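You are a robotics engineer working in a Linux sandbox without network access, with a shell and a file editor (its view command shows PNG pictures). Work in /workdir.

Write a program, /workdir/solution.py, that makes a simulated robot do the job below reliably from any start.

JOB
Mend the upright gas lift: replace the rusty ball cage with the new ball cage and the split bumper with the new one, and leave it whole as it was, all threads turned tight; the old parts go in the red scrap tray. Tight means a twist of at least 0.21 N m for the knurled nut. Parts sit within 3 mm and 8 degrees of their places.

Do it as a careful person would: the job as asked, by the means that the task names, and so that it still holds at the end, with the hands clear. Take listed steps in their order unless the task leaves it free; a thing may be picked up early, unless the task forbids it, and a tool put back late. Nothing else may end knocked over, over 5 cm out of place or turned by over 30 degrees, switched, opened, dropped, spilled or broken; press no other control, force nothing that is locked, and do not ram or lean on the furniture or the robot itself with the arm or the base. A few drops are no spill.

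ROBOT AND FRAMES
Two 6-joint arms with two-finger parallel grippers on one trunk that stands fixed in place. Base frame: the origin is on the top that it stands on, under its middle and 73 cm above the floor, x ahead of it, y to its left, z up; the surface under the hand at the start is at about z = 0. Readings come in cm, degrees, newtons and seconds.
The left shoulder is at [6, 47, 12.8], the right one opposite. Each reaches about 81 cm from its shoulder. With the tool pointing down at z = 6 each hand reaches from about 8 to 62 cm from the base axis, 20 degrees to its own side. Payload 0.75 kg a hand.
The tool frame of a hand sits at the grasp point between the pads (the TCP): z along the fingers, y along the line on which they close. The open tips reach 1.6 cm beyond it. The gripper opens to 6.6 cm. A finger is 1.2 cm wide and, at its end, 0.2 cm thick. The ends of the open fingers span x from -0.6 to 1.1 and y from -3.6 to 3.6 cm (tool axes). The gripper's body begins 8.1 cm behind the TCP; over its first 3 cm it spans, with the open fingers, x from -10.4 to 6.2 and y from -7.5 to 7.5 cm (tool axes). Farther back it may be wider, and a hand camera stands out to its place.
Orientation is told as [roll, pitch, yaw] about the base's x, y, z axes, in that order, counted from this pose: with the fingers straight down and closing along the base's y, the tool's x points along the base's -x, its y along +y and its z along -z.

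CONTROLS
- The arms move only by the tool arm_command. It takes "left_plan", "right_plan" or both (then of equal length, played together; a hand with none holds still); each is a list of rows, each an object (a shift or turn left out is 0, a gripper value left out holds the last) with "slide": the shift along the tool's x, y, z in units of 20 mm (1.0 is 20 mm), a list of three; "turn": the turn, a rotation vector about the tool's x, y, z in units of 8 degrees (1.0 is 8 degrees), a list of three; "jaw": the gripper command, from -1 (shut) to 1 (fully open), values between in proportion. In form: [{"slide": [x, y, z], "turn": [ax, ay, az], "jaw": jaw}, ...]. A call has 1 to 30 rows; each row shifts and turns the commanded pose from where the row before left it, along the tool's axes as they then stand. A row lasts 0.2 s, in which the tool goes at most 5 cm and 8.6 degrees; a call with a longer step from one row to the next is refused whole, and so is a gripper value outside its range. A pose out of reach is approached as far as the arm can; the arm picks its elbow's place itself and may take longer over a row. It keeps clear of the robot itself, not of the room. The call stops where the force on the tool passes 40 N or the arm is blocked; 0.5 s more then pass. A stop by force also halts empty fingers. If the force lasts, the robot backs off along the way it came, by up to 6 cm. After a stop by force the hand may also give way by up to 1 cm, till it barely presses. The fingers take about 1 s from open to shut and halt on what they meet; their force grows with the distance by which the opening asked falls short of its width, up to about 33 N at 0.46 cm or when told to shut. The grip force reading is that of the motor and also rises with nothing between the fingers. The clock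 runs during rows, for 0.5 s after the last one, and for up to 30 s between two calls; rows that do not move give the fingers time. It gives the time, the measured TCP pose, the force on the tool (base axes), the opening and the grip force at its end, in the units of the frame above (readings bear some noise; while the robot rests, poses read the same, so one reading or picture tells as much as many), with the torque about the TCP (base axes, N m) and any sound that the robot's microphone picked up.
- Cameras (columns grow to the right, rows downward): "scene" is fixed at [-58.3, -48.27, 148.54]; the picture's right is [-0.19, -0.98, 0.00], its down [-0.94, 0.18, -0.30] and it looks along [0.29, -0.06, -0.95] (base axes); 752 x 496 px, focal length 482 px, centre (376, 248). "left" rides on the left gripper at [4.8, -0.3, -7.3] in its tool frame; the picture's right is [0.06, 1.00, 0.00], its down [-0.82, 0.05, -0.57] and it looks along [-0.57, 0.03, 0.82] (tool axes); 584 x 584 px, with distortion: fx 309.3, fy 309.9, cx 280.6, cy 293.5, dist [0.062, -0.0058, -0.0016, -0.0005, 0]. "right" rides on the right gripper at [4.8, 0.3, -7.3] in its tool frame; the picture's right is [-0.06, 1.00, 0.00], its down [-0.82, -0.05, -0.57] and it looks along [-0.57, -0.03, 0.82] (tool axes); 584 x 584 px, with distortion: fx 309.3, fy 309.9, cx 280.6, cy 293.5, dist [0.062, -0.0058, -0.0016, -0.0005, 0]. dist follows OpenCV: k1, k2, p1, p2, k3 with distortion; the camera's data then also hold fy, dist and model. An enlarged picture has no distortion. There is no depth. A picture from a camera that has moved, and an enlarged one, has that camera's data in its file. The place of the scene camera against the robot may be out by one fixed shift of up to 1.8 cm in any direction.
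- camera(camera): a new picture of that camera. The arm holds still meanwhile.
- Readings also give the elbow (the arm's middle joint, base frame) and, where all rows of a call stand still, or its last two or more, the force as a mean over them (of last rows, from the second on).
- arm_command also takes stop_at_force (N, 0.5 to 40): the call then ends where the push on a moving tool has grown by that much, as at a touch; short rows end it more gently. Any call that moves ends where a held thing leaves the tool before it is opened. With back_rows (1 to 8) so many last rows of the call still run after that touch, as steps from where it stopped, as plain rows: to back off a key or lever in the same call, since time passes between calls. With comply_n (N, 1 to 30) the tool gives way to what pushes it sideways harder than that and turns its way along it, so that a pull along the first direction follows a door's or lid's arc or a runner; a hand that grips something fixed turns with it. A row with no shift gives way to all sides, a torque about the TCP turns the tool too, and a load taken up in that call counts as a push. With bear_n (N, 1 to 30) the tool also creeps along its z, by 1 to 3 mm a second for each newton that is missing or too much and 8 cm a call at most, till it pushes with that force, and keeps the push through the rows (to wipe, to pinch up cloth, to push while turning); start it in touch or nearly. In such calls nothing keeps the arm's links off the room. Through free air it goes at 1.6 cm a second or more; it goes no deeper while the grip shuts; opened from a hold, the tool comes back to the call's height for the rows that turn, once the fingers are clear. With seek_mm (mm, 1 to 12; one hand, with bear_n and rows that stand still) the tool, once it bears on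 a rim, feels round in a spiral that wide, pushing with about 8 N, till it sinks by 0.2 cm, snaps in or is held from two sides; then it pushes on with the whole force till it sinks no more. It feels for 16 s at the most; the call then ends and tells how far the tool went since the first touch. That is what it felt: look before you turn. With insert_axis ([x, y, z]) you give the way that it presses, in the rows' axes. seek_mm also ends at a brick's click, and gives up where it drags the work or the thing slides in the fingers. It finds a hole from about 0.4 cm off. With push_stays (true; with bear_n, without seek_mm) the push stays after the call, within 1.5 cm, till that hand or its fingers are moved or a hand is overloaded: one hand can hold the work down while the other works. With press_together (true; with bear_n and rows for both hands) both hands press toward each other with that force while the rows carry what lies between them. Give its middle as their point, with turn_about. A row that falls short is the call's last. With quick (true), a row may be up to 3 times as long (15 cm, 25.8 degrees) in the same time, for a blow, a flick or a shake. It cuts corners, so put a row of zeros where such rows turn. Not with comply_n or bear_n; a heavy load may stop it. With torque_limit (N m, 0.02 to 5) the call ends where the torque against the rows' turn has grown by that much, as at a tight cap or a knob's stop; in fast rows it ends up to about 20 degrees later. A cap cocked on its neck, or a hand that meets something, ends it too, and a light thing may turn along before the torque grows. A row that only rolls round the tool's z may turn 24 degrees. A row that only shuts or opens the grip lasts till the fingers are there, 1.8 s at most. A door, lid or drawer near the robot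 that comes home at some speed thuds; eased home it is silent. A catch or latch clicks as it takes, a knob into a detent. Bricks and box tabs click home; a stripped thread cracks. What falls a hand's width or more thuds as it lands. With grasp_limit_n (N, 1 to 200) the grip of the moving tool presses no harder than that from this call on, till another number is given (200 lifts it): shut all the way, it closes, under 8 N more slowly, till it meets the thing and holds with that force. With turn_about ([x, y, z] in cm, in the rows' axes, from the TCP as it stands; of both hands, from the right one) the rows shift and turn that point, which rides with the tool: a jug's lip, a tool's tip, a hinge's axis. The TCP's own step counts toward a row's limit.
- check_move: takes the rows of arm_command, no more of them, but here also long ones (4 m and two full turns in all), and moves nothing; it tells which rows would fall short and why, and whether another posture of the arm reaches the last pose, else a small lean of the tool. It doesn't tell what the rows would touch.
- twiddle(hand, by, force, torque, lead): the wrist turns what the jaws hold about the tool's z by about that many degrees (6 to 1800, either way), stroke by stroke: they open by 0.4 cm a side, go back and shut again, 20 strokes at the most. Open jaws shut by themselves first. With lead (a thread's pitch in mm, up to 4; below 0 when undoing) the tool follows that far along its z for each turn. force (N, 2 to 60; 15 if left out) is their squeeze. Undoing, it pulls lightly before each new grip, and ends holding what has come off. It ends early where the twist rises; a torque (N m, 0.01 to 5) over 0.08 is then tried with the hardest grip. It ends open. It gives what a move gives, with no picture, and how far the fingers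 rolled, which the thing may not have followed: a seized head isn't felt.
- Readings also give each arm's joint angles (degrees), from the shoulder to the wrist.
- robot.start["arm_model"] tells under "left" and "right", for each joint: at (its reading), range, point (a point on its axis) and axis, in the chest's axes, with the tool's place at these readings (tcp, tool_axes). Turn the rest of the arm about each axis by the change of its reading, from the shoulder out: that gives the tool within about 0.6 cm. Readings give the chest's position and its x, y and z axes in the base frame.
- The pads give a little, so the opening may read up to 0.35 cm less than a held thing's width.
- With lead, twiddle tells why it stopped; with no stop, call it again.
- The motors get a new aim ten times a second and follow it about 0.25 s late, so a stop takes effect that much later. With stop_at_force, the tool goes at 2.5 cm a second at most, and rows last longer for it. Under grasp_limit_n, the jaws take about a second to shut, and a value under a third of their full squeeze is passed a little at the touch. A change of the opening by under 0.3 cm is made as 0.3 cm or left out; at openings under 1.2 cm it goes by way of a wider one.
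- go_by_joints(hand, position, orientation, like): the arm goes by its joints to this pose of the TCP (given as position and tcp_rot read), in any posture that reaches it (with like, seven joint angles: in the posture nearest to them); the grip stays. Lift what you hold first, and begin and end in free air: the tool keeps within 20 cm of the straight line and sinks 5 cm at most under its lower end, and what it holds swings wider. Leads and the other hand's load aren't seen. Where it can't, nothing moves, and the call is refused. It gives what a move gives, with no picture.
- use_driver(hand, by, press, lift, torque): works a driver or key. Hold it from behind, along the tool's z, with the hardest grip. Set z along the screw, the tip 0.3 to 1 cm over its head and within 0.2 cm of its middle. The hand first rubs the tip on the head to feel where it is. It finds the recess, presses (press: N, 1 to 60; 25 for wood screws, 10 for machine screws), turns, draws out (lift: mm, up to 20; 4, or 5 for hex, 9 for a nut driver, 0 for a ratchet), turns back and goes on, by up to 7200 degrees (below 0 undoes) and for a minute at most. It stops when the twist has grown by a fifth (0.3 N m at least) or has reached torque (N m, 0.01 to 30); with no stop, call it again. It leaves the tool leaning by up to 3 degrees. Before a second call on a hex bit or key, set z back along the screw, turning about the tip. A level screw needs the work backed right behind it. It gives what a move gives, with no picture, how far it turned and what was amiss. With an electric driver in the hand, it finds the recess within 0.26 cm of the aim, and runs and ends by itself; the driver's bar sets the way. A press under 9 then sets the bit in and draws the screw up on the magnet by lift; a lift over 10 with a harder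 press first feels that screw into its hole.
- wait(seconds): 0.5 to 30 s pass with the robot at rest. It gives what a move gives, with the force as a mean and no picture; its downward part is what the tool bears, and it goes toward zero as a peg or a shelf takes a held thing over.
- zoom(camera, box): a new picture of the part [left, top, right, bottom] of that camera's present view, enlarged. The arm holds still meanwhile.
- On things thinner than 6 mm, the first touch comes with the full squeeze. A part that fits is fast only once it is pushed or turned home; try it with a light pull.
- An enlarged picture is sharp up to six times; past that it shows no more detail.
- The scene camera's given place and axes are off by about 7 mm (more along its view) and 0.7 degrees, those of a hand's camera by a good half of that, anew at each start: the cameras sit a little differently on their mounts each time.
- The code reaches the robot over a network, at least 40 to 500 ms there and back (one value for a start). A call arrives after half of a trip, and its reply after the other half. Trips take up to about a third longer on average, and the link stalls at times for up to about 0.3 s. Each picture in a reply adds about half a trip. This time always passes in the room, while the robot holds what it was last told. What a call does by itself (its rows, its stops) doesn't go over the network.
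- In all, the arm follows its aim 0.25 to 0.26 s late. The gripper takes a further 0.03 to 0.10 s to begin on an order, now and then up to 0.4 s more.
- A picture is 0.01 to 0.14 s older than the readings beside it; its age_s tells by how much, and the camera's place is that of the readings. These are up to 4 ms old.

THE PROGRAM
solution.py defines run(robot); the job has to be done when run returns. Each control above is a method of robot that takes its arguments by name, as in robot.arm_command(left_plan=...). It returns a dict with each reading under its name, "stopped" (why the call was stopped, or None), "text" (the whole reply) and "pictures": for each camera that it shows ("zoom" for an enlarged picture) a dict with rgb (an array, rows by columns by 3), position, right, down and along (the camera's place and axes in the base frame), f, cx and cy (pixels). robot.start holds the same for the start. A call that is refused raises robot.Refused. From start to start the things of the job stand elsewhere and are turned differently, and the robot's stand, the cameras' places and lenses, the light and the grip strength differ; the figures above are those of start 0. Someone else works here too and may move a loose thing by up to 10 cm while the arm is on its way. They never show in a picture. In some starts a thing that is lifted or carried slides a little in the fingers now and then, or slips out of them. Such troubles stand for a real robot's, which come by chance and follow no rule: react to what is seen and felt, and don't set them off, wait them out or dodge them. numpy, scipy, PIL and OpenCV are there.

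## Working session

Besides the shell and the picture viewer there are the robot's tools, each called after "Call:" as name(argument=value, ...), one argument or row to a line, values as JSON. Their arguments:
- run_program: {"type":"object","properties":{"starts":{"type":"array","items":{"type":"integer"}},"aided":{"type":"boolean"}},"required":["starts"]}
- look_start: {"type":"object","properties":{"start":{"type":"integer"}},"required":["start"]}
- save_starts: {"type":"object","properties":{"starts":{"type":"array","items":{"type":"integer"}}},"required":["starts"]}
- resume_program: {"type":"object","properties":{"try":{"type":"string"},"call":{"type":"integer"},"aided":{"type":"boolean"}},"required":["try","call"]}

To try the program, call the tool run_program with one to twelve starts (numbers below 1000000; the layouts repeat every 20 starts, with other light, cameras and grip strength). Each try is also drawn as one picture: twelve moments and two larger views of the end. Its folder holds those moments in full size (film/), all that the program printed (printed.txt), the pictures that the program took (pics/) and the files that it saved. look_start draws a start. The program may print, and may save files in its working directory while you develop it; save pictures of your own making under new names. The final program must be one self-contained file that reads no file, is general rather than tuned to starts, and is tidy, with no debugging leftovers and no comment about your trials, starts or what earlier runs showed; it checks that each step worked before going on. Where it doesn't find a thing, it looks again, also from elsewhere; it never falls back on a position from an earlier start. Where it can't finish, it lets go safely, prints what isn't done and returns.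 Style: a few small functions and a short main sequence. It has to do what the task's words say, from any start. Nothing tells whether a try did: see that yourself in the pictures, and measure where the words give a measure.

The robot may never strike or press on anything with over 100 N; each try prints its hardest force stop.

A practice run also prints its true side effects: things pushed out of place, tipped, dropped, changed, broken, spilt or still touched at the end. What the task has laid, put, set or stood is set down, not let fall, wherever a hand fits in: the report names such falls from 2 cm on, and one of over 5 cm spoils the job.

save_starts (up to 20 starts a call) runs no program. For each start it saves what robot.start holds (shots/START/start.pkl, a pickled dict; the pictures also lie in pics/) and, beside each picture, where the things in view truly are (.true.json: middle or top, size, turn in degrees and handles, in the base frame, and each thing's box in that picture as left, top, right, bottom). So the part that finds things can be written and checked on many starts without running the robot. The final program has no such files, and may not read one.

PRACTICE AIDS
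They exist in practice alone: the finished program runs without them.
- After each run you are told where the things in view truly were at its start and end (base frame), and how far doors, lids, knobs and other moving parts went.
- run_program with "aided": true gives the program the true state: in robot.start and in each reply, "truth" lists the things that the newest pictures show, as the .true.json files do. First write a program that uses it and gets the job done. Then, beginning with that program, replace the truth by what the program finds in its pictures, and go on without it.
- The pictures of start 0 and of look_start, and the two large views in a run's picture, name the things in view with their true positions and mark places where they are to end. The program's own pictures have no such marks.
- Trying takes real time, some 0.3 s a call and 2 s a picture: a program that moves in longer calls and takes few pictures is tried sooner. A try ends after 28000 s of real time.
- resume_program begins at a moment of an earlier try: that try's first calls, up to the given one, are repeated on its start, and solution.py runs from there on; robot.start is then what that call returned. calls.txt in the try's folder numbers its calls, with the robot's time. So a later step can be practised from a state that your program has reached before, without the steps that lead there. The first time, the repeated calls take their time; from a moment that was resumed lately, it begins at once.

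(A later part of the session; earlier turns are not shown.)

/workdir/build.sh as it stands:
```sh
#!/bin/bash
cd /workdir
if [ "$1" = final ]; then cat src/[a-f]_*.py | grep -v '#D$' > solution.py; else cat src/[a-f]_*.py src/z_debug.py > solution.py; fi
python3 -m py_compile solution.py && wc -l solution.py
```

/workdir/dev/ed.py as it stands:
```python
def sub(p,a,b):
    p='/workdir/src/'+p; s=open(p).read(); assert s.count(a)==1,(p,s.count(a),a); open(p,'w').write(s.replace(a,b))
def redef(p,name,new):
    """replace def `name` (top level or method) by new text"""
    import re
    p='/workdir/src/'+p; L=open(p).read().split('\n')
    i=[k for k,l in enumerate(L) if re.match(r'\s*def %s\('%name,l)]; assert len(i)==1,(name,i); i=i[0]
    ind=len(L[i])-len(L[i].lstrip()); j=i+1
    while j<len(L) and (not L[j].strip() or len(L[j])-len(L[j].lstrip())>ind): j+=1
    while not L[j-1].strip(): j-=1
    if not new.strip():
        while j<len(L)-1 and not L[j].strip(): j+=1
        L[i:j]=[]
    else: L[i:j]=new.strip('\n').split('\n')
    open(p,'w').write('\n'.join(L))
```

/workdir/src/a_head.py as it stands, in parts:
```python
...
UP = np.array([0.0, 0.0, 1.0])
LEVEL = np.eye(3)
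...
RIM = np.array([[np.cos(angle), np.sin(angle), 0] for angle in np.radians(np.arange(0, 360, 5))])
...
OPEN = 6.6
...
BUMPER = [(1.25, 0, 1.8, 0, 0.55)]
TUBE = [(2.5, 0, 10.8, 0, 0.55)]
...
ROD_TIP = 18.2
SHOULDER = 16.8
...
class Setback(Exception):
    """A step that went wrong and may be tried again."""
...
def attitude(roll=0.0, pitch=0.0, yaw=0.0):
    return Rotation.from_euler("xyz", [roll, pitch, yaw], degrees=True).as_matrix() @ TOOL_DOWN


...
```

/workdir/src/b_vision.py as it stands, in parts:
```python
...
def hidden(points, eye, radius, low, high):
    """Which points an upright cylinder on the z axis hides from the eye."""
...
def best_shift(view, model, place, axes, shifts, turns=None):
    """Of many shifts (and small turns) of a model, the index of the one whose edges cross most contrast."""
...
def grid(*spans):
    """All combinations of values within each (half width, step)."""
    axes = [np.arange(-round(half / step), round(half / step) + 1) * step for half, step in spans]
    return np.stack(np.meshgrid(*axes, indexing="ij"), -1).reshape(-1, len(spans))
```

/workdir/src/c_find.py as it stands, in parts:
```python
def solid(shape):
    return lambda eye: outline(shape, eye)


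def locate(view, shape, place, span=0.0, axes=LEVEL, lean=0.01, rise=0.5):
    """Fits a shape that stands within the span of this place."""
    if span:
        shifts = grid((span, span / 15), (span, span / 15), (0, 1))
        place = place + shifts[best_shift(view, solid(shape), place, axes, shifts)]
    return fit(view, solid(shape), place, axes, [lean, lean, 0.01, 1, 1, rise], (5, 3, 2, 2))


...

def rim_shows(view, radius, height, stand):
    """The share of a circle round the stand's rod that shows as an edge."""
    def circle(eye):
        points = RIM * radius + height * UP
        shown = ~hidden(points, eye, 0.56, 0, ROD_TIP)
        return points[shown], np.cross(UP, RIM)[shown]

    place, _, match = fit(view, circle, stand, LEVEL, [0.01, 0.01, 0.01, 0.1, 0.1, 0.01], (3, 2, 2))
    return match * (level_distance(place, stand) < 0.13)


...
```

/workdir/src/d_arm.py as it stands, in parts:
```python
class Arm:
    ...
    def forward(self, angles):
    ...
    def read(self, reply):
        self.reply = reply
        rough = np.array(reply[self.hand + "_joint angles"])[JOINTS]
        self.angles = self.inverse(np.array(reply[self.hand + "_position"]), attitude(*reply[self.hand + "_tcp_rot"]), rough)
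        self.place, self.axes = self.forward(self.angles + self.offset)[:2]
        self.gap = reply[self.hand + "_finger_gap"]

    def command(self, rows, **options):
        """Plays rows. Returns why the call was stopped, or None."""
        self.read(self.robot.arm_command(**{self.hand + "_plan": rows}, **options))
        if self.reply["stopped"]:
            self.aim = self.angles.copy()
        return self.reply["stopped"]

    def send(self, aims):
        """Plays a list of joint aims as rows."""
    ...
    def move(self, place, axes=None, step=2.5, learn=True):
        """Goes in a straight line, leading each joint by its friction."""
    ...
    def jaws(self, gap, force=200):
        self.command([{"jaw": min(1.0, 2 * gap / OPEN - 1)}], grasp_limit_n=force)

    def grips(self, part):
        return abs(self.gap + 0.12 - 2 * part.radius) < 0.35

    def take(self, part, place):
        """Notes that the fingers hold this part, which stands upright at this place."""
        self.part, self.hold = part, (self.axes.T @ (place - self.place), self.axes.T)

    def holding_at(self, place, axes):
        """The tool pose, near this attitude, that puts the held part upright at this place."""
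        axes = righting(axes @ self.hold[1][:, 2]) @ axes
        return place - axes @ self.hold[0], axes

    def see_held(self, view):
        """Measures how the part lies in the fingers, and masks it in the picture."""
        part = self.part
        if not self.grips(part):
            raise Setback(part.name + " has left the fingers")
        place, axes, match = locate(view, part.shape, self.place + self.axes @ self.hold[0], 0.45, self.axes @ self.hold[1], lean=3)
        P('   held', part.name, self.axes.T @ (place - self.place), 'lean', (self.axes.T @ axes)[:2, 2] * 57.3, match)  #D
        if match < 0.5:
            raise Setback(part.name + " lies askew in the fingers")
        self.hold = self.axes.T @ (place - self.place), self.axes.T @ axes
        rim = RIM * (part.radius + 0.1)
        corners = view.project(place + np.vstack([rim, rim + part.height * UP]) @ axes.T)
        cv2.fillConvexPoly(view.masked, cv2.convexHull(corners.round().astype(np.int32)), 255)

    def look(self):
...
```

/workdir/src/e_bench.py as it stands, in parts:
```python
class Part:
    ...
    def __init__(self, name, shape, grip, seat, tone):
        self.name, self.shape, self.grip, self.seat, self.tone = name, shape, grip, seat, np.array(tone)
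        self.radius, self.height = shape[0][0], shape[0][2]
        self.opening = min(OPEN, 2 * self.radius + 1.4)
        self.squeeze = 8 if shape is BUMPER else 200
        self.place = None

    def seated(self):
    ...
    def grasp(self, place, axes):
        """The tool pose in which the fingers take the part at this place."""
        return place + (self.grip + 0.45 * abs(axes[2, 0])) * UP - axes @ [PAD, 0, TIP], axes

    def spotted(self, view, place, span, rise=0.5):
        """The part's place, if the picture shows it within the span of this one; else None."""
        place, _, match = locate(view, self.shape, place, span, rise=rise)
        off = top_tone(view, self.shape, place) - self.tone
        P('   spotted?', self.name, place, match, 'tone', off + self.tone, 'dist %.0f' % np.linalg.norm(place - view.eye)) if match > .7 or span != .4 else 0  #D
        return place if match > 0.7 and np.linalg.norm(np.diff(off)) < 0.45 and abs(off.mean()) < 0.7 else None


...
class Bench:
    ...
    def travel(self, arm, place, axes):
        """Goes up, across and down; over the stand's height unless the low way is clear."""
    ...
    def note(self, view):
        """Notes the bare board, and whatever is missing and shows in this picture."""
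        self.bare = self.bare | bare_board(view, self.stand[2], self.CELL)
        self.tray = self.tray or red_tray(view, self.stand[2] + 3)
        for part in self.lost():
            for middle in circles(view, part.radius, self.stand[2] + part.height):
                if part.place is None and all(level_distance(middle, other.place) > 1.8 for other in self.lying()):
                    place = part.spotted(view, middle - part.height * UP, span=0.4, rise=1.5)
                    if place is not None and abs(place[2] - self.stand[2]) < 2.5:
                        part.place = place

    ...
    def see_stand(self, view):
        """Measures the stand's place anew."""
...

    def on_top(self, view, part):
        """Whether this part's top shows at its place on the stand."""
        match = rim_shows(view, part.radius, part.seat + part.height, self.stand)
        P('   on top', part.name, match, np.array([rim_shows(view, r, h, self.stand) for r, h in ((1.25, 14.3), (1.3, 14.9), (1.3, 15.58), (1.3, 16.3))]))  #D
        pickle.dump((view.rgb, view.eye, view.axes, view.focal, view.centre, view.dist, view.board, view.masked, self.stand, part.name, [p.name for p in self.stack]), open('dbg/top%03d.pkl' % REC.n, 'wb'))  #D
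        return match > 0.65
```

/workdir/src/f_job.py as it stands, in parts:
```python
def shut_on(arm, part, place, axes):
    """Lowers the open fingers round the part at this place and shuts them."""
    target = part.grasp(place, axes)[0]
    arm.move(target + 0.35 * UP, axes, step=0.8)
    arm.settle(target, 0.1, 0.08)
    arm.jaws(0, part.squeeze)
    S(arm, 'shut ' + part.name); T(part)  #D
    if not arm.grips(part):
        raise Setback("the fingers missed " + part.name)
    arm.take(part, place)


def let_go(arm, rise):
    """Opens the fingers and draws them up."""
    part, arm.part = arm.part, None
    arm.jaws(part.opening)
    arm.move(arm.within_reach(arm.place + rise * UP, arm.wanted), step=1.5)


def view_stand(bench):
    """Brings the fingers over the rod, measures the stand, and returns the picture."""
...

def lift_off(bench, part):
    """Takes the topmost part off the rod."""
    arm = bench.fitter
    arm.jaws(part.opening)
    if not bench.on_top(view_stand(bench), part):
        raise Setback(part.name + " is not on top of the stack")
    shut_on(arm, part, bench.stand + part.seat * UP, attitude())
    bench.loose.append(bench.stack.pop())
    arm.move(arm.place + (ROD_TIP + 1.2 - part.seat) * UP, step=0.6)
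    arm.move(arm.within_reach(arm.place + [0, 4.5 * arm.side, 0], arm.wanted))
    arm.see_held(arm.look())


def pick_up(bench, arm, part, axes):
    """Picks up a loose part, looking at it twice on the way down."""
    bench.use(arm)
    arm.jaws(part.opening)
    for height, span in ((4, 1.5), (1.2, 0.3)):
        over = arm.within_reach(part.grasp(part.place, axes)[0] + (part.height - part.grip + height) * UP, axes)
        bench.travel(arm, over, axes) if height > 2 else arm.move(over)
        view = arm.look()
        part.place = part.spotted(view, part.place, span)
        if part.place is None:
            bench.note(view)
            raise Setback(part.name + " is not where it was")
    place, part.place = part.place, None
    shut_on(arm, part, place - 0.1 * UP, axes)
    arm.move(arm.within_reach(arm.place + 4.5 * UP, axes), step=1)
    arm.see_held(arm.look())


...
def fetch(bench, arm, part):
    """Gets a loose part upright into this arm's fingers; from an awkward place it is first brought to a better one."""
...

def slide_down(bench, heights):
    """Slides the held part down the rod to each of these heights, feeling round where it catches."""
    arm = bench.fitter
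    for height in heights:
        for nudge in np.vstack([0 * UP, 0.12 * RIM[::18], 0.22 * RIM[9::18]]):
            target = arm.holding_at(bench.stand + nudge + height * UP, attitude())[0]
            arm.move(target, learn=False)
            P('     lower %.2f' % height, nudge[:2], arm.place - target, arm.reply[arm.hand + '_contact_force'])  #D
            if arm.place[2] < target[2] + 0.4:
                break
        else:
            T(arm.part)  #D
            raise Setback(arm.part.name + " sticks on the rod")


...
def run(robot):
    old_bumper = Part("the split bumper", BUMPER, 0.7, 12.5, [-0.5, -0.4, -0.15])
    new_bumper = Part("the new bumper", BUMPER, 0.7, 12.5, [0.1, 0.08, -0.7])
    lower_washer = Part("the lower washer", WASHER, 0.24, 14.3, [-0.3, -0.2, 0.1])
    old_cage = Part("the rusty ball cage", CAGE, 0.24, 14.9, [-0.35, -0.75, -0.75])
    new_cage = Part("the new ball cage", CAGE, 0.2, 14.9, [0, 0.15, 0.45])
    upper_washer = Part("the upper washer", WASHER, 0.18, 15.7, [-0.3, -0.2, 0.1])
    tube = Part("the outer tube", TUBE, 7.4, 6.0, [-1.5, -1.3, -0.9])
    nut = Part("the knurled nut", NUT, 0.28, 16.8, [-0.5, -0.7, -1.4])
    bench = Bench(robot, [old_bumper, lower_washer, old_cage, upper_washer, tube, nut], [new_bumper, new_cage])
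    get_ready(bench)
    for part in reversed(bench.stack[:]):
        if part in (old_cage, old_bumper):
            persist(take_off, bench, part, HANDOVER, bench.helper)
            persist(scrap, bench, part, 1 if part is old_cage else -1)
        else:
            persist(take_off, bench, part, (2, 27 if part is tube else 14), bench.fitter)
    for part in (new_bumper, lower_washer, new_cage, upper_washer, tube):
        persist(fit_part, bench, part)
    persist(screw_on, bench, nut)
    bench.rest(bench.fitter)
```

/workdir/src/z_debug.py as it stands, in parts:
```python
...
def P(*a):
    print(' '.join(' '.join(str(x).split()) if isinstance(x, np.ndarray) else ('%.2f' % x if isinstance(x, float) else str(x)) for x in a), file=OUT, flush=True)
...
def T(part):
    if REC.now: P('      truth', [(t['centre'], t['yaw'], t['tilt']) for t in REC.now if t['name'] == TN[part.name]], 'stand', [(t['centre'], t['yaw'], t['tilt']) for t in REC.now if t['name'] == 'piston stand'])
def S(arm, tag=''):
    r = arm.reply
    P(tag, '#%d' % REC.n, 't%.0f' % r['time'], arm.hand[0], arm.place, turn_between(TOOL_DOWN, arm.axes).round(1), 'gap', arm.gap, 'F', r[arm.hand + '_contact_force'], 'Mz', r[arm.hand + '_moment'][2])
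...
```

View /workdir/m.png

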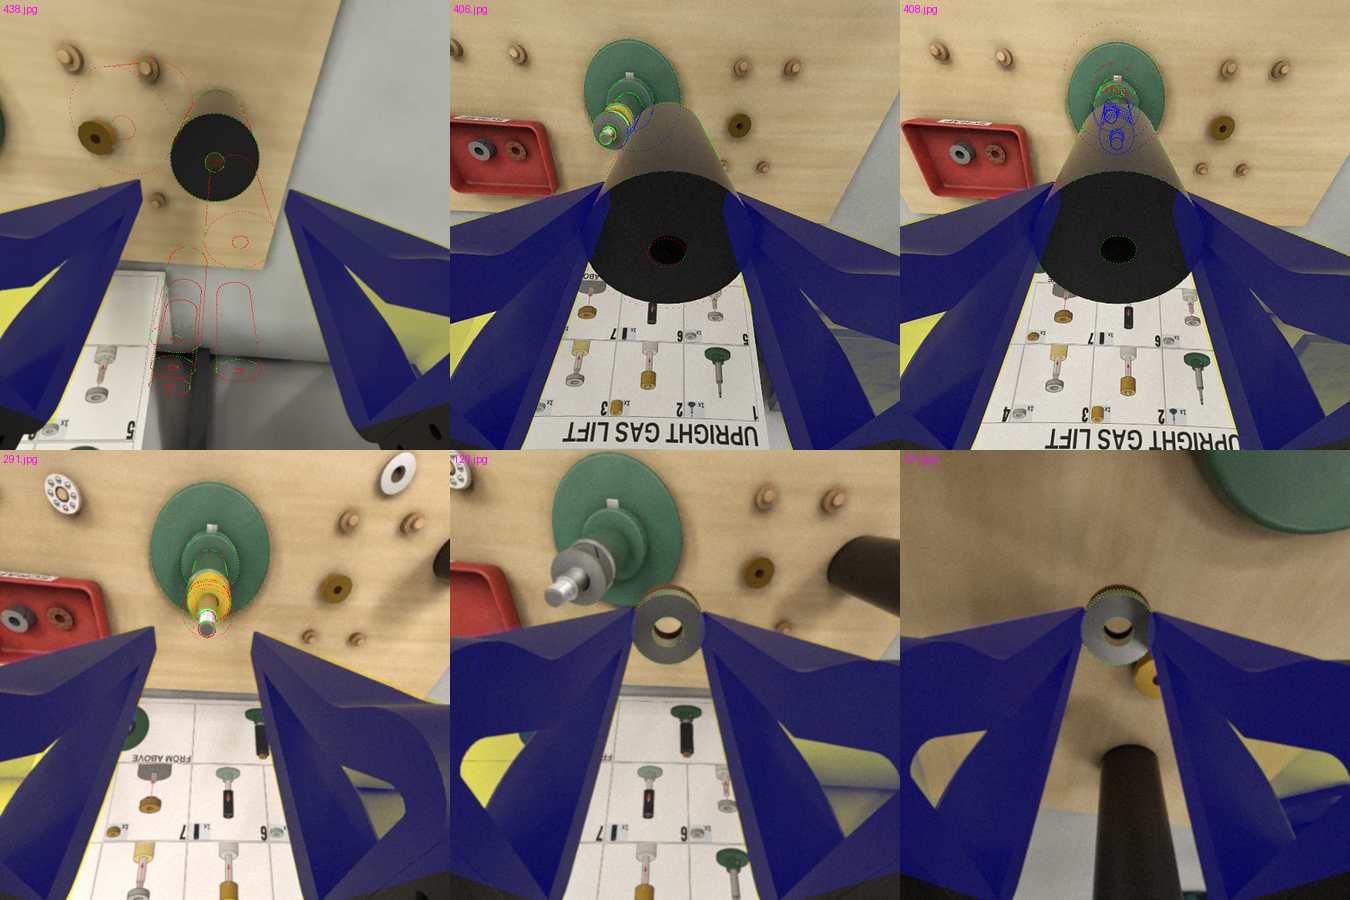

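```bash
cd /workdir && python3 - <<'E'
exec(open('/workdir/dev/ed.py').read())
redef('c_find.py','rim_shows','''
def stack_height(view, radius, stand):
    """How high the topmost ring of this radius stands on the rod, by the far half of its rim."""
    def far_rim(eye):
        shown = (RIM @ eye < 0.3 * np.hypot(*eye[:2])) & ~hidden(RIM * radius, eye, 0.6, -1, 3)
        return RIM[shown] * radius, np.cross(UP, RIM)[shown]

    places = stand + 15 * UP + grid((0.04, 0.04), (0.04, 0.04), (3, 0.05))
    middle = places.mean(0)
    return (places[best_shift(view, far_rim, middle, LEVEL, places - middle)] - stand)[2]
''')
redef('e_bench.py','on_top','''
    def on_top(self, view, part):
        """Whether the stack ends with this part's top."""
        over = stack_height(view, part.radius, self.stand) - part.seat - part.height
        P('   on top', part.name, over)  #D
        pickle.dump((view.rgb, view.eye, view.axes, view.focal, view.centre, view.dist, view.board, view.masked, self.stand, part.name, [p.name for p in self.stack]), open('dbg/top%03d.pkl' % REC.n, 'wb'))  #D
        return -0.25 < over < 0.42
''')
redef('d_arm.py','settle','''
    def settle(self, place, sideways=0.06, upward=0.1):
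        """Nudges the three big joints till the tool is at the place and stays there with them relaxed. False if it doesn't."""
        sag, relaxed = self.sag, False
        for _ in range(14):
            miss = place - self.place
            there = np.hypot(*miss[:2]) < sideways * (1 + relaxed / 2) and abs(miss[2]) < upward * (1 + relaxed / 2)
            if there and relaxed:
                return True
            if miss[2] < -0.5:
                break
            jacobian = self.forward(self.angles + self.offset)[2]
            nudge = np.r_[np.linalg.solve(jacobian[:3, :3], miss), 0, 0, 0] * (not there)
            way = np.sign(nudge) * (abs(nudge) > [0.04, 0.08, 0.1, 1, 1, 1])
            goal, relaxed = self.angles + nudge * abs(way), there
            self.send([np.r_[(goal + self.sag + way * self.FRICTION)[:3], self.aim[3:]]] * 2)
            self.sag = self.sag + 0.4 * abs(way) * np.clip(goal - self.angles, -0.4, 0.4)
        P('   unsettled', place - self.place)  #D
        self.sag = sag
        return False
''')
sub('d_arm.py','''            if miss[2] < -0.5:
                break
''','')
sub('d_arm.py','(self.axes.T @ (place - self.place), self.axes.T)\n','(self.axes.T @ (place - self.place) * [1, 0, 1], self.axes.T)\n')
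sub('d_arm.py','''        place, axes, match = locate(view, part.shape, self.place + self.axes @ self.hold[0], 0.45, self.axes @ self.hold[1], lean=3)
''','''        place, axes = self.place + self.axes @ self.hold[0], self.axes @ self.hold[1]
        slips = grid((0.6, 0.04), (0, 1), (0.8, 0.1)) @ self.axes.T
        place = place + slips[best_shift(view, solid(part.shape), place, axes, slips)]
        place, axes, match = locate(view, part.shape, place, axes=axes, lean=3)
''')
sub('d_arm.py','''    def see_held(self, view):''','''    def held_place(self):
        return self.place + self.axes @ self.hold[0]

    def see_held(self, view):''')
sub('d_arm.py','place, axes = self.place + self.axes @ self.hold[0], self.axes @ self.hold[1]','place, axes = self.held_place(), self.axes @ self.hold[1]')
sub('e_bench.py','''def spotted(self, view, place, span, rise=0.5):''','''def spotted(self, view, place, span, rise=0.5, least=0.55):''')
sub('e_bench.py','return place if match > 0.7 and','return place if match > least and')
sub('e_bench.py','span=0.4, rise=1.5)','span=0.4, rise=1.5, least=0.72)')
sub('e_bench.py','''        self.squeeze = 8 if shape is BUMPER else 200
''','''        self.squeeze = 8 if shape is BUMPER else 200
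        self.hollow = self.height - 0.5 if shape is TUBE else 0
''')
redef('f_job.py','shut_on','''
def shut_on(arm, part, place, axes):
    """Lowers the open fingers round the part at this place and shuts them."""
    target = part.grasp(place, axes)[0]
    arm.move(target + 0.35 * UP, axes, step=0.8)
    for _ in range(2):
        arm.jaws(part.opening)
        arm.settle(target, 0.1, 0.07)
        arm.jaws(0, part.squeeze)
        S(arm, 'shut ' + part.name); T(part); P('      off', arm.place - target)  #D
        if abs(arm.place[2] - target[2]) < 0.22 * min(part.height, 2):
            break
    if not arm.grips(part):
        raise Setback("the fingers missed " + part.name)
    arm.take(part, place)
''')
sub('d_arm.py','''        self.command([{"jaw": min(1.0, 2 * gap / OPEN - 1)}], grasp_limit_n=force)
''','''        if gap == 0 or abs(gap - self.gap) > 0.2:
            self.command([{"jaw": min(1.0, 2 * gap / OPEN - 1)}], grasp_limit_n=force)
''')
redef('f_job.py','lift_off','''
def lift_off(bench, part):
    """Takes the topmost part off the rod. If the next one comes with it, both go back."""
    arm = bench.fitter
    arm.jaws(part.opening)
    if not bench.on_top(view_stand(bench), part):
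        raise Setback(part.name + " is not on top of the stack")
    shut_on(arm, part, bench.stand + part.seat * UP, attitude())
    bench.loose.append(bench.stack.pop())
    arm.move(arm.place + (ROD_TIP + 1.5 - part.seat) * UP, step=0.6)
    view = look_beside(bench)
    if part.radius < 2 and bench.stack and not bench.on_top(view, bench.stack[-1]):
        thread_on(bench, part.seat, below=part.seat - bench.stack[-1].seat)
        let_go(arm, ROD_TIP + 1.5 - part.seat)
        part.grip += 0.08
        raise Setback(part.name + " did not come off alone")
''')
redef('f_job.py','line_up','''
def look_beside(bench):
    """Holds the part beside the rod's tip, measures both, and returns the picture."""
    arm = bench.fitter
    aside = (3.2 + arm.part.radius) * arm.side
    bench.travel(arm, *arm.holding_at(bench.stand + [0, aside, ROD_TIP + 1.5], attitude()))
    view = arm.look()
    arm.see_held(view)
    bench.see_stand(view)
    return view


def line_up(bench, below):
    """Brings the held part in line with the rod, this much more than just over its tip."""
    arm = bench.fitter
    arm.move(*arm.holding_at(bench.stand + (ROD_TIP + below + 0.7) * UP, attitude()), step=1)
    view = arm.look()
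    arm.see_held(view)
    with suppress(Setback):
        bench.see_stand(view)
    target, axes = arm.holding_at(bench.stand + (ROD_TIP + below + 0.25) * UP, attitude())
    arm.move(target, axes)
    arm.settle(target, 0.06, 0.15)
    S(arm, 'lined up'); T(arm.part)  #D
''')
redef('f_job.py','slide_down','''
def slide_down(bench, end):
    """Slides the held part down the rod to this height in short steps, feeling round where it catches."""
    arm = bench.fitter
    start = arm.held_place()[2] - bench.stand[2]
    for height in np.linspace(start, end, int(abs(start - end) / 0.7) + 2)[1:]:
        for nudge in np.vstack([0 * UP, 0.12 * RIM[::18], 0.22 * RIM[9::18]]):
            target = arm.holding_at(bench.stand + nudge + height * UP, attitude())[0]
            arm.move(target, learn=False)
            P('     lower %.2f' % height, nudge[:2], arm.place - target, arm.reply[arm.hand + '_contact_force'])  #D
            if arm.place[2] < target[2] + 0.4:
                break
        else:
            T(arm.part)  #D
            raise Setback(arm.part.name + " sticks on the rod")
''')
redef('f_job.py','put_on','''
def thread_on(bench, seat, below=0):
    """Slides the held part onto the rod and down to this height, checking in stages that it stays put in the fingers."""
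    arm, part = bench.fitter, bench.fitter.part
    line_up(bench, below)
    for stage in (ROD_TIP - 0.7 - part.hollow, SHOULDER - 0.7 - part.hollow, seat, seat):
        if arm.held_place()[2] - bench.stand[2] > seat + 0.25:
            slide_down(bench, max(stage, seat))
            arm.see_held(arm.look())
            T(part)  #D
    if arm.held_place()[2] - bench.stand[2] > seat + 0.5:
        raise Setback(part.name + " does not go home")
    bench.loose.remove(part)
    bench.stack.append(part)


def put_on(bench, part, seat):
    fetch(bench, bench.fitter, part)
    look_beside(bench)
    thread_on(bench, seat)
''')
sub('f_job.py','WASHER, 0.24, 14.3','WASHER, 0.28, 14.3')
sub('f_job.py','CAGE, 0.24, 14.9','CAGE, 0.3, 14.9')
sub('f_job.py','WASHER, 0.18, 15.7','WASHER, 0.28, 15.7')
sub('f_job.py','(2, 27 if part is tube else 14)','(-7, 29) if part is tube else (2, 13)')
sub('f_job.py','shut_on(arm, part, place - 0.1 * UP, axes)','shut_on(arm, part, place, axes, deeper=0.18)')
sub('f_job.py','''def shut_on(arm, part, place, axes):''','''def shut_on(arm, part, place, axes, deeper=0):''')
sub('f_job.py','''    target = part.grasp(place, axes)[0]
    arm.move(target + 0.35''','''    target = part.grasp(place, axes)[0] - deeper * UP
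    arm.move(target + 0.35''')
E
./build.sh; sed -n '/^def nut_rise/,/^def recover/p' src/f_job.py
```

```text
1137 solution.py
def nut_rise(bench, nut):
    """How far the nut stands over its seat."""
    view = bench.fitter.look()
    seat = locate(view, bench.shape()[:-1], bench.stand, lean=0.1)[0] + nut.seat * UP
    rises = np.arange(-0.2, 1.5, 0.02)
    return rises[best_shift(view, solid(nut.shape), seat, LEVEL, rises[:, None] * UP)]


def grip_nut(bench, nut, angle):
    """Takes the nut afresh with the last joint at this angle. Returns how far it stands over its seat."""
    arm = bench.fitter
    arm.jaws(nut.opening)
    rise = nut_rise(bench, nut)
    arm.roll(angle)
    target = bench.stand + (nut.seat + rise + nut.grip + TIP) * UP
    if arm.place[2] > target[2] + 0.6:
        arm.move(target + 0.3 * UP, step=0.8)
    arm.settle(target, 0.12, 0.12)
    arm.jaws(0)
    S(arm, 'grip nut, rise %.2f' % rise); T(nut)  #D
    if not arm.grips(nut):
        raise Setback("the fingers missed " + nut.name)
    return rise


def unscrew(bench, nut):
    """Turns the nut off the rod, stroke by stroke, and lifts it."""
    arm = bench.fitter
    view_stand(bench)
    for _ in range(14):
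        rise = grip_nut(bench, nut, -STROKE)
        arm.roll(STROKE)
        if rise > THREAD - 0.13:
            arm.take(nut, bench.stand + (nut.seat + THREAD) * UP)
            arm.jaws(0, force=6)
            with suppress(Setback):
                arm.move(arm.place + 1.6 * UP, step=0.4, learn=False)
            arm.jaws(0)
            if arm.grips(nut):
                bench.loose.append(bench.stack.pop())
                arm.roll(arm.last_joint(arm.place, attitude()))
                arm.see_held(arm.look())
                return
            arm.part = None
    raise Setback("the nut does not come off")


def screw_on(bench, nut):
    """Sets the nut on the rod and turns it tight."""
    arm = bench.fitter
    if nut not in bench.stack:
        put_on(bench, nut, nut.seat + THREAD - 0.1)
        arm.part = None
        S(arm, 'nut set'); T(nut)  #D
        arm.roll(-STROKE, step=12, torque_limit=0.3)
    for _ in range(12):
        grip_nut(bench, nut, STROKE)
        stopped = arm.roll(-STROKE, step=12, torque_limit=0.3)
        S(arm, 'do up %s' % stopped); T(nut)  #D
        if stopped:
            break
    for _ in range(4):  #D
        arm.command([{}] * 3); S(arm, 'rest'); P(arm.angles); arm.roll(arm.aim[5] - 2); S(arm, 'more'); T(nut); P(arm.angles, arm.aim[5])  #D
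    arm.jaws(nut.opening)
    if nut_rise(bench, nut) > 0.15:
        raise Setback("the nut is not home")


def recover(bench):
```

Call:
run_program(
  starts=[8,0,4,12],
  aided=true,
)

```text
start 8: the program ran to its end; ended at 1080 s after 624 calls; force stops 0; side effects: none; picture: runs/017_start8/film.png
truly, at the start (base frame, cm): new bumper middle [26.5, -6.0, 2.9], turned -90.0 degrees; new ball cage middle [26.5, 1.0, 2.4], turned -90.0 degrees; outer tube middle [30.5, 14.0, 12.6], turned -90.0 degrees; knurled nut middle [30.5, 14.0, 18.6], turned -90.0 degrees; red scrap tray top [38.5, -5.0, 1.6], turned -90.0 degrees; piston stand middle [30.5, 14.0, 10.3], turned -90.0 degrees; red scrap tray middle [38.5, -5.0, 2.7], turned -90.0 degrees; repair kit board middle [33.5, 14.0, 1.4], turned -90.0 degrees; gas lift leaflet middle [60.4, 13.0, 13.3], turned -88.0 degrees
truly, at the end (base frame, cm): outer tube middle [30.5, 13.9, 12.6], turned -94.0 degrees; knurled nut middle [30.5, 14.0, 18.6], turned -135.0 degrees; rusty ball cage middle [38.1, -3.2, 2.0], turned -90.0 degrees; split bumper middle [38.0, -7.1, 2.5], turned -98.0 degrees; red scrap tray top [38.5, -5.0, 1.6], turned -90.0 degrees; piston stand middle [30.5, 14.0, 10.3], turned -91.0 degrees; repair kit board middle [33.5, 14.0, 1.4], turned -90.0 degrees; red scrap tray middle [38.5, -5.0, 2.7], turned -90.0 degrees

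start 0: the program crashed; ended at 618 s after 464 calls; force stops 0; side effects: none; picture: runs/017_start0/film.png
truly, at the start (base frame, cm): new bumper middle [26.5, -11.0, 2.9], turned -90.0 degrees; new ball cage middle [26.5, -4.0, 2.4], turned -90.0 degrees; outer tube middle [30.5, 9.0, 12.6], turned -90.0 degrees; knurled nut middle [30.5, 9.0, 18.6], turned -90.0 degrees; red scrap tray top [38.5, -10.0, 1.6], turned -90.0 degrees; piston stand middle [30.5, 9.0, 10.3], turned -90.0 degrees; repair kit board middle [33.5, 9.0, 1.4], turned -90.0 degrees; red scrap tray middle [38.5, -10.0, 2.7], turned -90.0 degrees; gas lift leaflet middle [61.3, 7.7, 13.3], turned -88.0 degrees
truly, at the end (base frame, cm): new bumper middle [30.5, 8.9, 14.6], turned -112.0 degrees; bearing washer middle [30.6, 9.0, 15.8], turned -89.0 degrees; new ball cage middle [25.7, 8.0, 3.2], turned -53.0 degrees; bearing washer middle [34.2, 26.9, 1.5], turned -70.0 degrees; outer tube middle [22.8, 37.6, 6.6], turned -90.0 degrees; knurled nut middle [32.2, 21.9, 1.9], turned -64.0 degrees; rusty ball cage middle [38.5, -7.9, 2.0], turned -89.0 degrees; split bumper middle [38.4, -12.1, 2.5], turned -23.0 degrees; red scrap tray top [38.5, -10.0, 1.6], turned -90.0 degrees; piston stand middle [30.5, 9.0, 10.3], turned -90.0 degrees; repair kit board middle [33.5, 9.0, 1.4], turned -90.0 degrees; red scrap tray middle [38.5, -10.0, 2.7], turned -90.0 degrees; gas lift leaflet middle [61.3, 7.7, 13.3], turned -88.0 degrees
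Traceback (most recent call last):
  File "solution.py", line 1135, in run
    try: _run(REC)
         ~~~~^^^^^
  File "solution.py", line 1081, in run
    persist(fit_part, bench, part)
    ~~~~~~~^^^^^^^^^^^^^^^^^^^^^^^
  File "solution.py", line 1045, in persist
    return step(bench, *details)
  File "solution.py", line 954, in fit_part
    raise Setback(part.name + " does not sit in its place")
<run_path>.Setback: the new ball cage does not sit in its place

start 4: the program crashed; ended at 932 s after 686 calls; force stops 0; side effects: none; picture: runs/017_start4/film.png
truly, at the start (base frame, cm): new bumper middle [26.5, -6.0, 2.9], turned -90.0 degrees; new ball cage middle [26.5, 1.0, 2.4], turned -90.0 degrees; outer tube middle [30.5, 14.0, 12.6], turned -90.0 degrees; knurled nut middle [30.5, 14.0, 18.6], turned -90.0 degrees; red scrap tray top [38.5, -5.0, 1.6], turned -90.0 degrees; piston stand middle [30.5, 14.0, 10.3], turned -90.0 degrees; red scrap tray middle [38.5, -5.0, 2.7], turned -90.0 degrees; repair kit board middle [33.5, 14.0, 1.4], turned -90.0 degrees; gas lift leaflet middle [60.8, 12.8, 13.3], turned -89.0 degrees
truly, at the end (base frame, cm): outer tube middle [30.5, 14.1, 12.6], turned -95.0 degrees; knurled nut middle [30.5, 14.2, 18.6], turned -143.0 degrees; rusty ball cage middle [38.0, -2.7, 2.0], turned -91.0 degrees; split bumper middle [37.9, -6.6, 2.5], turned -90.0 degrees; red scrap tray top [38.5, -5.0, 1.6], turned -90.0 degrees; piston stand middle [30.5, 14.2, 10.3], turned -93.0 degrees; repair kit board middle [33.5, 14.0, 1.4], turned -90.0 degrees; red scrap tray middle [38.5, -5.0, 2.7], turned -90.0 degrees; gas lift leaflet middle [60.8, 12.8, 13.3], turned -89.0 degrees
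Traceback (most recent call last):
  File "solution.py", line 1135, in run
    try: _run(REC)
         ~~~~^^^^^
  File "solution.py", line 1082, in run
    persist(screw_on, bench, nut)
    ~~~~~~~^^^^^^^^^^^^^^^^^^^^^^
  File "solution.py", line 1045, in persist
    return step(bench, *details)
  File "solution.py", line 1022, in screw_on
    raise Setback("the nut is not home")
<run_path>.Setback: the nut is not home

start 12: the program ran to its end; ended at 978 s after 561 calls; force stops 0; side effects: none; picture: runs/017_start12/film.png
truly, at the start (base frame, cm): new bumper middle [26.5, -6.0, 2.9], turned -90.0 degrees; new ball cage middle [26.5, 1.0, 2.4], turned -90.0 degrees; outer tube middle [30.5, 14.0, 12.6], turned -90.0 degrees; knurled nut middle [30.5, 14.0, 18.6], turned -90.0 degrees; red scrap tray top [38.5, -5.0, 1.6], turned -90.0 degrees; piston stand middle [30.5, 14.0, 10.3], turned -90.0 degrees; repair kit board middle [33.5, 14.0, 1.4], turned -90.0 degrees; red scrap tray middle [38.5, -5.0, 2.7], turned -90.0 degrees; gas lift leaflet middle [61.2, 12.0, 13.3], turned -91.0 degrees
truly, at the end (base frame, cm): outer tube middle [30.5, 14.1, 12.6], turned -92.0 degrees; knurled nut middle [30.4, 14.0, 18.6], turned -101.0 degrees; rusty ball cage middle [37.6, -2.8, 2.0], turned -92.0 degrees; split bumper middle [37.5, -6.6, 2.5], turned -112.0 degrees; red scrap tray top [38.5, -5.0, 1.6], turned -90.0 degrees; piston stand middle [30.4, 14.0, 10.3], turned -91.0 degrees; repair kit board middle [33.5, 14.0, 1.4], turned -90.0 degrees; red scrap tray middle [38.5, -5.0, 2.7], turned -90.0 degrees
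```

```bash
cd /workdir; for s in 8 12; do awk '/STEP screw_on/{f=1} f' runs/017_start$s/out.txt | cut -c1-230 | sed 's/stopped in row//; s/the commanded pose is now the measured one//' | head -75; echo; done
```

```text
STEP screw_on the knurled nut
   spotted? the knurled nut [32.54 26.3 1.04] 0.80 tone [-0.74 -0.91 -1.66] dist 15
   spotted? the knurled nut [32.51 26.32 1.09] 0.76 tone [-0.63 -0.78 -1.53] dist 12
shut the knurled nut #549 t921 l [32.86 26.38 2.84] [-0.2 0.5 0.1] gap 2.70 F [2.1, -2.6, 0.3] Mz 0.07
      truth [([32.7, 26.8, 1.9], -113.0, 1)] stand [([30.5, 14.0, 10.3], -90.0, 0)]
      off [0.05 0.06 0.04]
   held the knurled nut [ 0.36 -0.01 1.64] lean [ 0.56 -0.53] 0.73
   held the knurled nut [ 0.35 -0.01 1.68] lean [ 0.74 -1.33] 0.74
   stand [30.3 13.56 1.12] 0.74
   held the knurled nut [ 0.39 -0. 1.64] lean [ 0.31 -1.33] 0.72
   stand [30.29 13.53 1.09] 0.89
lined up #560 t940 l [30.68 13.52 21.28] [-1.5 -0.4 -0.6] gap 2.70 F [1.3, -1.8, 0.2] Mz 0.04
      truth [([30.6, 13.9, 20.3], -114.0, 2)] stand [([30.5, 14.0, 10.3], -90.0, 0)]
     lower 18.03 [0. 0.] [-0.01 0.07 0.02] [0.5, 0.1, 3.5]
     lower 17.50 [0. 0.] [-0.01 0.01 0.09] [2.2, -3.4, 7.4]
   held the knurled nut [0.39 0.01 1.67] lean [ 0.07 -1.68] 0.72
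      truth [([30.5, 14.0, 19.4], -113.0, 0)] stand [([30.5, 14.0, 10.3], -90.0, 0)]
nut set #563 t942 l [30.68 13.58 20.32] [-1.2 0.3 -0. ] gap 2.70 F [2.2, -3.4, 7.4] Mz 0.09
      truth [([30.5, 14.0, 19.4], -113.0, 0)] stand [([30.5, 14.0, 10.3], -90.0, 0)]
grip nut, rise 0.78 #571 t959 l [30.3 13.56 20.45] [ -1.1 1.3 112.2] gap 2.88 F [2.4, -3.9, 0.7] Mz 0.01
      truth [([30.5, 13.9, 19.3], 29.0, 0)] stand [([30.5, 13.9, 10.3], -90.0, 0)]
do up None #572 t966 l [30.29 13.57 20.42] [ -0.7 1.8 142.6] gap 2.85 F [-0.7, -0.7, -0.4] Mz 0.14
      truth [([30.5, 14.0, 19.2], 62.0, 0)] stand [([30.5, 14.0, 10.3], -90.0, 0)]
grip nut, rise 0.66 #577 t974 l [30.31 13.54 20.42] [ -1.1 1.3 111.9] gap 2.88 F [1.5, -1.8, -0.3] Mz -0.13
      truth [([30.5, 14.0, 19.2], 62.0, 0)] stand [([30.5, 14.0, 10.3], -90.0, 0)]
do up None #578 t981 l [30.33 13.57 20.37] [ -0.8 1.8 142.5] gap 2.85 F [5.3, -5.7, 2.8] Mz 0.10
      truth [([30.5, 14.0, 19.1], 90.0, 0)] stand [([30.5, 14.0, 10.3], -90.0, 0)]
grip nut, rise 0.56 #583 t990 l [30.3 13.61 20.38] [ -0.9 1.3 111.6] gap 2.67 F [3.9, -5.4, 1.9] Mz -0.11
      truth [([30.5, 14.0, 19.1], 90.0, 0)] stand [([30.5, 14.0, 10.3], -90.0, 0)]
do up None #584 t996 l [30.28 13.61 20.33] [ -0.4 1.8 142.4] gap 2.67 F [0.8, -1.7, -0.1] Mz 0.15
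      truth [([30.5, 14.0, 19.0], 121.0, 0)] stand [([30.5, 14.0, 10.3], -90.0, 0)]
grip nut, rise 0.42 #592 t1009 l [30.33 13.54 20.26] [ -1. 1.3 111.9] gap 2.85 F [0.4, -0.4, 0.6] Mz 0.09
      truth [([30.5, 14.0, 19.0], 121.0, 0)] stand [([30.5, 14.0, 10.3], -90.0, 0)]
do up None #593 t1016 l [30.42 13.45 20.2 ] [ -1.1 2. 142.3] gap 2.70 F [-0.3, -0.4, -0.4] Mz 0.11
      truth [([30.5, 14.0, 18.9], 162.0, 0)] stand [([30.5, 14.0, 10.3], -90.0, 0)]
grip nut, rise 0.30 #599 t1025 l [30.32 13.49 20.14] [ -0.7 1.2 111.5] gap 2.88 F [0.9, -2.1, -0.5] Mz 0.00
      truth [([30.5, 14.0, 18.9], 163.0, 0)] stand [([30.5, 14.0, 10.3], -90.0, 0)]
do up None #600 t1034 l [30.44 13.43 20.12] [ -0.9 1.8 142. ] gap 2.70 F [1.2, -2.1, -0.5] Mz 0.16
      truth [([30.5, 14.0, 18.8], -156.0, 0)] stand [([30.5, 14.0, 10.3], -90.0, 0)]
grip nut, rise 0.24 #605 t1042 l [30.28 13.52 20.1 ] [ -0.6 1.3 111.2] gap 2.90 F [-1.7, 2.3, 0.4] Mz -0.09
      truth [([30.5, 14.0, 18.7], -156.0, 0)] stand [([30.5, 14.0, 10.3], -90.0, 0)]
do up None #606 t1049 l [30.3 13.53 20.06] [ -0.1 1.7 141.6] gap 2.83 F [0.2, -2.8, 0.2] Mz 0.09
      truth [([30.5, 14.0, 18.6], -118.0, 0)] stand [([30.5, 14.0, 10.3], -91.0, 0)]
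grip nut, rise 0.16 #611 t1058 l [30.26 13.52 20.06] [ -0.4 1.4 111.1] gap 2.88 F [-0.9, 1.5, -0.1] Mz -0.07
      truth [([30.5, 14.0, 18.6], -118.0, 0)] stand [([30.5, 14.0, 10.3], -91.0, 0)]
  #612 arm_command STOPPED  6 (left hand): the torque grew by the amount asked; 
do up  6 (left hand): the torque grew by the amount asked;  #612 t1061 l [30.21 13.47 20.06] [-0.9 1.1 69.1] gap 2.70 F [-1.6, 3.7, -0.9] Mz -0.50
      truth [([30.5, 14.0, 18.6], -135.0, 0)] stand [([30.5, 14.0, 10.3], -91.0, 0)]
rest #613 t1062 l [30.2 13.48 20.06] [-0.9 1.1 69.7] gap 2.70 F [-0.1, 0.6, 0.6] Mz -0.41
[ 53.65 10.03 82.59 -0.93 86.79 122.44]
more #614 t1063 l [30.21 13.48 20.06] [-0.9 1.1 69.3] gap 2.70 F [-0.4, -1.1, 0.3] Mz 0.26
      truth [([30.5, 14.0, 18.6], -134.0, 0)] stand [([30.5, 14.0, 10.3], -90.0, 0)]
[ 53.63 10.03 82.58 -0.92 86.79 122.02] 119.83
rest #615 t1065 l [30.21 13.48 20.06] [-0.9 1.1 69.2] gap 2.67 F [0.0, -1.4, -0.1] Mz 0.21
[ 53.63 10.03 82.58 -0.92 86.79 121.92]
more #616 t1066 l [30.21 13.48 20.06] [-0.9 1.1 68. ] gap 2.67 F [3.1, -5.2, 3.5] Mz 0.35
      truth [([30.5, 14.0, 18.6], -134.0, 0)] stand [([30.5, 14.0, 10.3], -91.0, 0)]
[ 53.63 10.02 82.6 -0.91 86.76 120.72] 117.83
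rest #617 t1068 l [30.21 13.47 20.06] [-0.9 1.1 67.8] gap 2.67 F [2.7, -4.9, 4.4] Mz 0.33
[ 53.63 10.03 82.58 -0.9 86.76 120.52]
more #618 t1069 l [30.22 13.47 20.06] [-0.9 1. 65.9] gap 2.67 F [2.2, -6.2, 4.1] Mz 0.47
      truth [([30.5, 14.0, 18.6], -134.0, 0)] stand [([30.5, 14.0, 10.3], -91.0, 0)]
[ 53.65 10.06 82.55 -0.97 86.79 118.65] 115.83
rest #619 t1070 l [30.22 13.47 20.06] [-0.9 1. 65.6] gap 2.67 F [2.2, -5.3, 4.6] Mz 0.40
[ 53.65 10.05 82.55 -0.97 86.78 118.34]
more #620 t1072 l [30.22 13.46 20.06] [-0.9 1. 64.2] gap 2.70 F [2.5, -6.1, 3.7] Mz 0.56
      truth [([30.5, 14.0, 18.6], -135.0, 0)] stand [([30.5, 14.0, 10.3], -91.0, 0)]
[ 53.65 10.05 82.56 -0.95 86.76 116.94] 113.83

STEP screw_on the knurled nut
   spotted? the knurled nut [33.04 27.93 1.07] 0.94 tone [-0.84 -1.03 -1.8 ] dist 15
   spotted? the knurled nut [33.08 27.85 1.06] 0.80 tone [-0.75 -0.93 -1.68] dist 12
shut the knurled nut #484 t809 l [33.28 27.89 2.74] [0.2 0.7 0.3] gap 2.89 F [-2.9, 1.2, -0.2] Mz 0.06
      truth [([32.8, 27.1, 1.9], -83.0, 0)] stand [([30.5, 14.0, 10.3], -90.0, 0)]
      off [-0.1 0.04 -0.01]
   held the knurled nut [0.26 0.01 1.7 ] lean [ 0.86 -1.14] 0.75
   held the knurled nut [0.26 0.02 1.71] lean [ 0.89 -1.68] 0.80
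   stand [31.17 15.01 1.18] 0.76
   held the knurled nut [0.26 0.02 1.71] lean [ 0.79 -1.8 ] 0.68
   stand [31.17 14.99 1.2 ] 0.91
lined up #496 t828 l [31.52 15. 21.23] [-2. 0.5 -0.2] gap 2.85 F [5.4, -7.0, 2.5] Mz 0.10
      truth [([30.6, 14.0, 20.2], -84.0, 2)] stand [([30.5, 14.0, 10.3], -90.0, 0)]
     lower 17.91 [0. 0.] [ 0.02 0.04 -0.09] [1.9, -2.5, 3.2]
     lower 17.50 [0. 0.] [ 0.01 -0.05 0.02] [3.7, -3.6, 6.1]
   held the knurled nut [0.27 0.02 1.73] lean [ 0.61 -0.91] 0.74
      truth [([30.5, 14.0, 19.4], -82.0, 0)] stand [([30.5, 14.0, 10.3], -90.0, 0)]
nut set #499 t830 l [31.46 14.97 20.43] [-1.9 0.5 -0.1] gap 2.85 F [3.7, -3.6, 6.1] Mz -0.12
      truth [([30.5, 14.0, 19.4], -82.0, 0)] stand [([30.5, 14.0, 10.3], -90.0, 0)]
grip nut, rise 0.66 #508 t849 l [31.16 15.01 20.48] [ -0.6 2.2 115. ] gap 2.89 F [2.9, -4.2, -0.2] Mz -0.05
      truth [([30.5, 14.0, 19.3], 75.0, 0)] stand [([30.5, 14.0, 10.3], -90.0, 0)]
do up None #509 t857 l [31.12 15. 20.45] [ 0.1 2.6 145.4] gap 2.85 F [-2.3, 1.1, 0.1] Mz 0.19
      truth [([30.5, 14.0, 19.2], 110.0, 0)] stand [([30.5, 14.0, 10.3], -90.0, 0)]
grip nut, rise 0.56 #514 t866 l [31.18 15.01 20.46] [ -0.7 2.2 114.7] gap 2.89 F [0.1, 1.8, -0.4] Mz -0.15
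      truth [([30.5, 14.0, 19.2], 110.0, 0)] stand [([30.5, 14.0, 10.3], -90.0, 0)]
do up None #515 t874 l [31.16 15.02 20.42] [ 0.1 2.6 145.4] gap 2.89 F [-0.5, -1.8, 0.3] Mz 0.15
      truth [([30.5, 14.0, 19.1], 138.0, 0)] stand [([30.5, 14.0, 10.3], -90.0, 0)]
grip nut, rise 0.44 #520 t883 l [31.14 15.01 20.43] [ -0.5 2.2 114.5] gap 2.70 F [-1.5, 1.0, -0.7] Mz -0.15
      truth [([30.5, 14.0, 19.1], 138.0, 0)] stand [([30.5, 14.0, 10.3], -90.0, 0)]
do up None #521 t891 l [31.11 15.01 20.39] [ 0.2 2.5 145.4] gap 2.70 F [1.9, -2.6, 0.1] Mz 0.17
      truth [([30.5, 14.0, 19.0], 167.0, 0)] stand [([30.5, 14.0, 10.3], -90.0, 0)]
grip nut, rise 0.34 #528 t902 l [31.09 15.07 20.24] [ -0.1 2.2 114.4] gap 2.89 F [0.0, 0.6, 0.3] Mz 0.01
      truth [([30.5, 14.0, 19.0], 166.0, 0)] stand [([30.5, 14.0, 10.3], -90.0, 0)]
do up None #529 t910 l [31.19 14.97 20.21] [ 0.1 2.6 145.2] gap 2.70 F [1.9, -4.3, 0.8] Mz 0.16
      truth [([30.4, 14.0, 18.9], -150.0, 0)] stand [([30.4, 14.0, 10.3], -90.0, 0)]
grip nut, rise 0.22 #535 t920 l [31.15 14.98 20.07] [ 0.1 1.9 114.2] gap 2.89 F [2.5, -3.0, 1.2] Mz -0.04
      truth [([30.4, 14.0, 18.9], -150.0, 0)] stand [([30.4, 14.0, 10.3], -90.0, 0)]
do up None #536 t929 l [31.27 14.89 20.05] [ 0.1 2.3 145.1] gap 2.70 F [0.7, -2.1, -0.2] Mz 0.18
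      truth [([30.4, 14.0, 18.7], -106.0, 0)] stand [([30.4, 14.0, 10.3], -90.0, 0)]
grip nut, rise 0.10 #541 t938 l [31.15 14.93 20.05] [ 0.1 2. 113.9] gap 2.89 F [2.3, -3.6, 0.9] Mz -0.19
      truth [([30.4, 14.0, 18.7], -106.0, 0)] stand [([30.4, 14.0, 10.3], -90.0, 0)]
do up None #542 t947 l [31.28 14.85 20.02] [ 0.1 2.3 144.6] gap 2.70 F [2.9, -4.3, 0.3] Mz 0.19
      truth [([30.4, 14.0, 18.6], -62.0, 0)] stand [([30.4, 14.0, 10.3], -90.0, 0)]
grip nut, rise -0.02 #548 t957 l [31.13 14.91 19.84] [ 0.3 2. 113.9] gap 2.89 F [-0.3, 0.6, 0.6] Mz -0.08
      truth [([30.4, 14.0, 18.6], -63.0, 0)] stand [([30.4, 14.0, 10.3], -90.0, 0)]
  #549 arm_command STOPPED  6 (left hand): the torque grew by the amount asked; 
do up  6 (left hand): the torque grew by the amount asked;  #549 t960 l [31.02 14.81 19.84] [-0.6 1.8 59.1] gap 2.70 F [-1.4, 1.0, 0.0] Mz -0.42
      truth [([30.4, 14.0, 18.6], -98.0, 0)] stand [([30.4, 14.0, 10.3], -91.0, 0)]
rest #550 t961 l [31.02 14.81 19.84] [-0.5 1.8 59.4] gap 2.70 F [-0.8, 1.6, 0.6] Mz -0.30
[ 51.26 8.79 83.82 6.23 85.92 109.33]
more #551 t962 l [31.02 14.81 19.84] [-0.6 1.8 59.4] gap 2.70 F [-1.3, 0.4, 0.2] Mz 0.42
      truth [([30.4, 14.0, 18.6], -98.0, 0)] stand [([30.4, 14.0, 10.3], -91.0, 0)]
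[ 51.28 8.72 83.9 6.2 85.8 109.34] 107.04
rest #552 t964 l [31.02 14.81 19.84] [-0.6 1.8 59.2] gap 2.70 F [-1.5, 0.1, 0.2] Mz 0.41
[ 51.28 8.74 83.88 6.2 85.83 109.14]
more #553 t965 l [31.03 14.81 19.85] [-0.6 1.8 57.2] gap 2.70 F [0.8, -2.5, 1.7] Mz 0.52
      truth [([30.4, 14.0, 18.6], -99.0, 0)] stand [([30.4, 14.0, 10.3], -91.0, 0)]
[ 51.22 8.75 83.85 6.29 85.86 107. ] 105.04
rest #554 t966 l [31.03 14.81 19.85] [-0.6 1.9 56.9] gap 2.70 F [-0.1, -2.4, 2.5] Mz 0.38
[ 51.22 8.77 83.82 6.3 85.9 106.69]
more #555 t968 l [31.02 14.8 19.85] [-0.7 1.8 55.7] gap 2.70 F [-5.5, 5.4, 0.6] Mz 0.62
      truth [([30.4, 14.0, 18.6], -99.0, 0)] stand [([30.4, 14.0, 10.3], -91.0, 0)]
[ 51.25 8.73 83.87 6.27 85.82 105.53] 103.04
rest #556 t969 l [31.01 14.8 19.85] [-0.6 1.8 55.3] gap 2.70 F [-3.9, 4.1, -0.1] Mz 0.45
[ 51.26 8.75 83.85 6.28 85.87 105.14]
more #557 t970 l [31. 14.79 19.85] [-0.7 1.8 53.6] gap 2.70 F [-3.7, 2.8, -0.3] Mz 0.68
      truth [([30.4, 14.0, 18.6], -100.0, 0)] stand [([30.4, 14.0, 10.3], -91.0, 0)]
[ 51.28 8.75 83.85 6.28 85.86 103.48] 101.04
```

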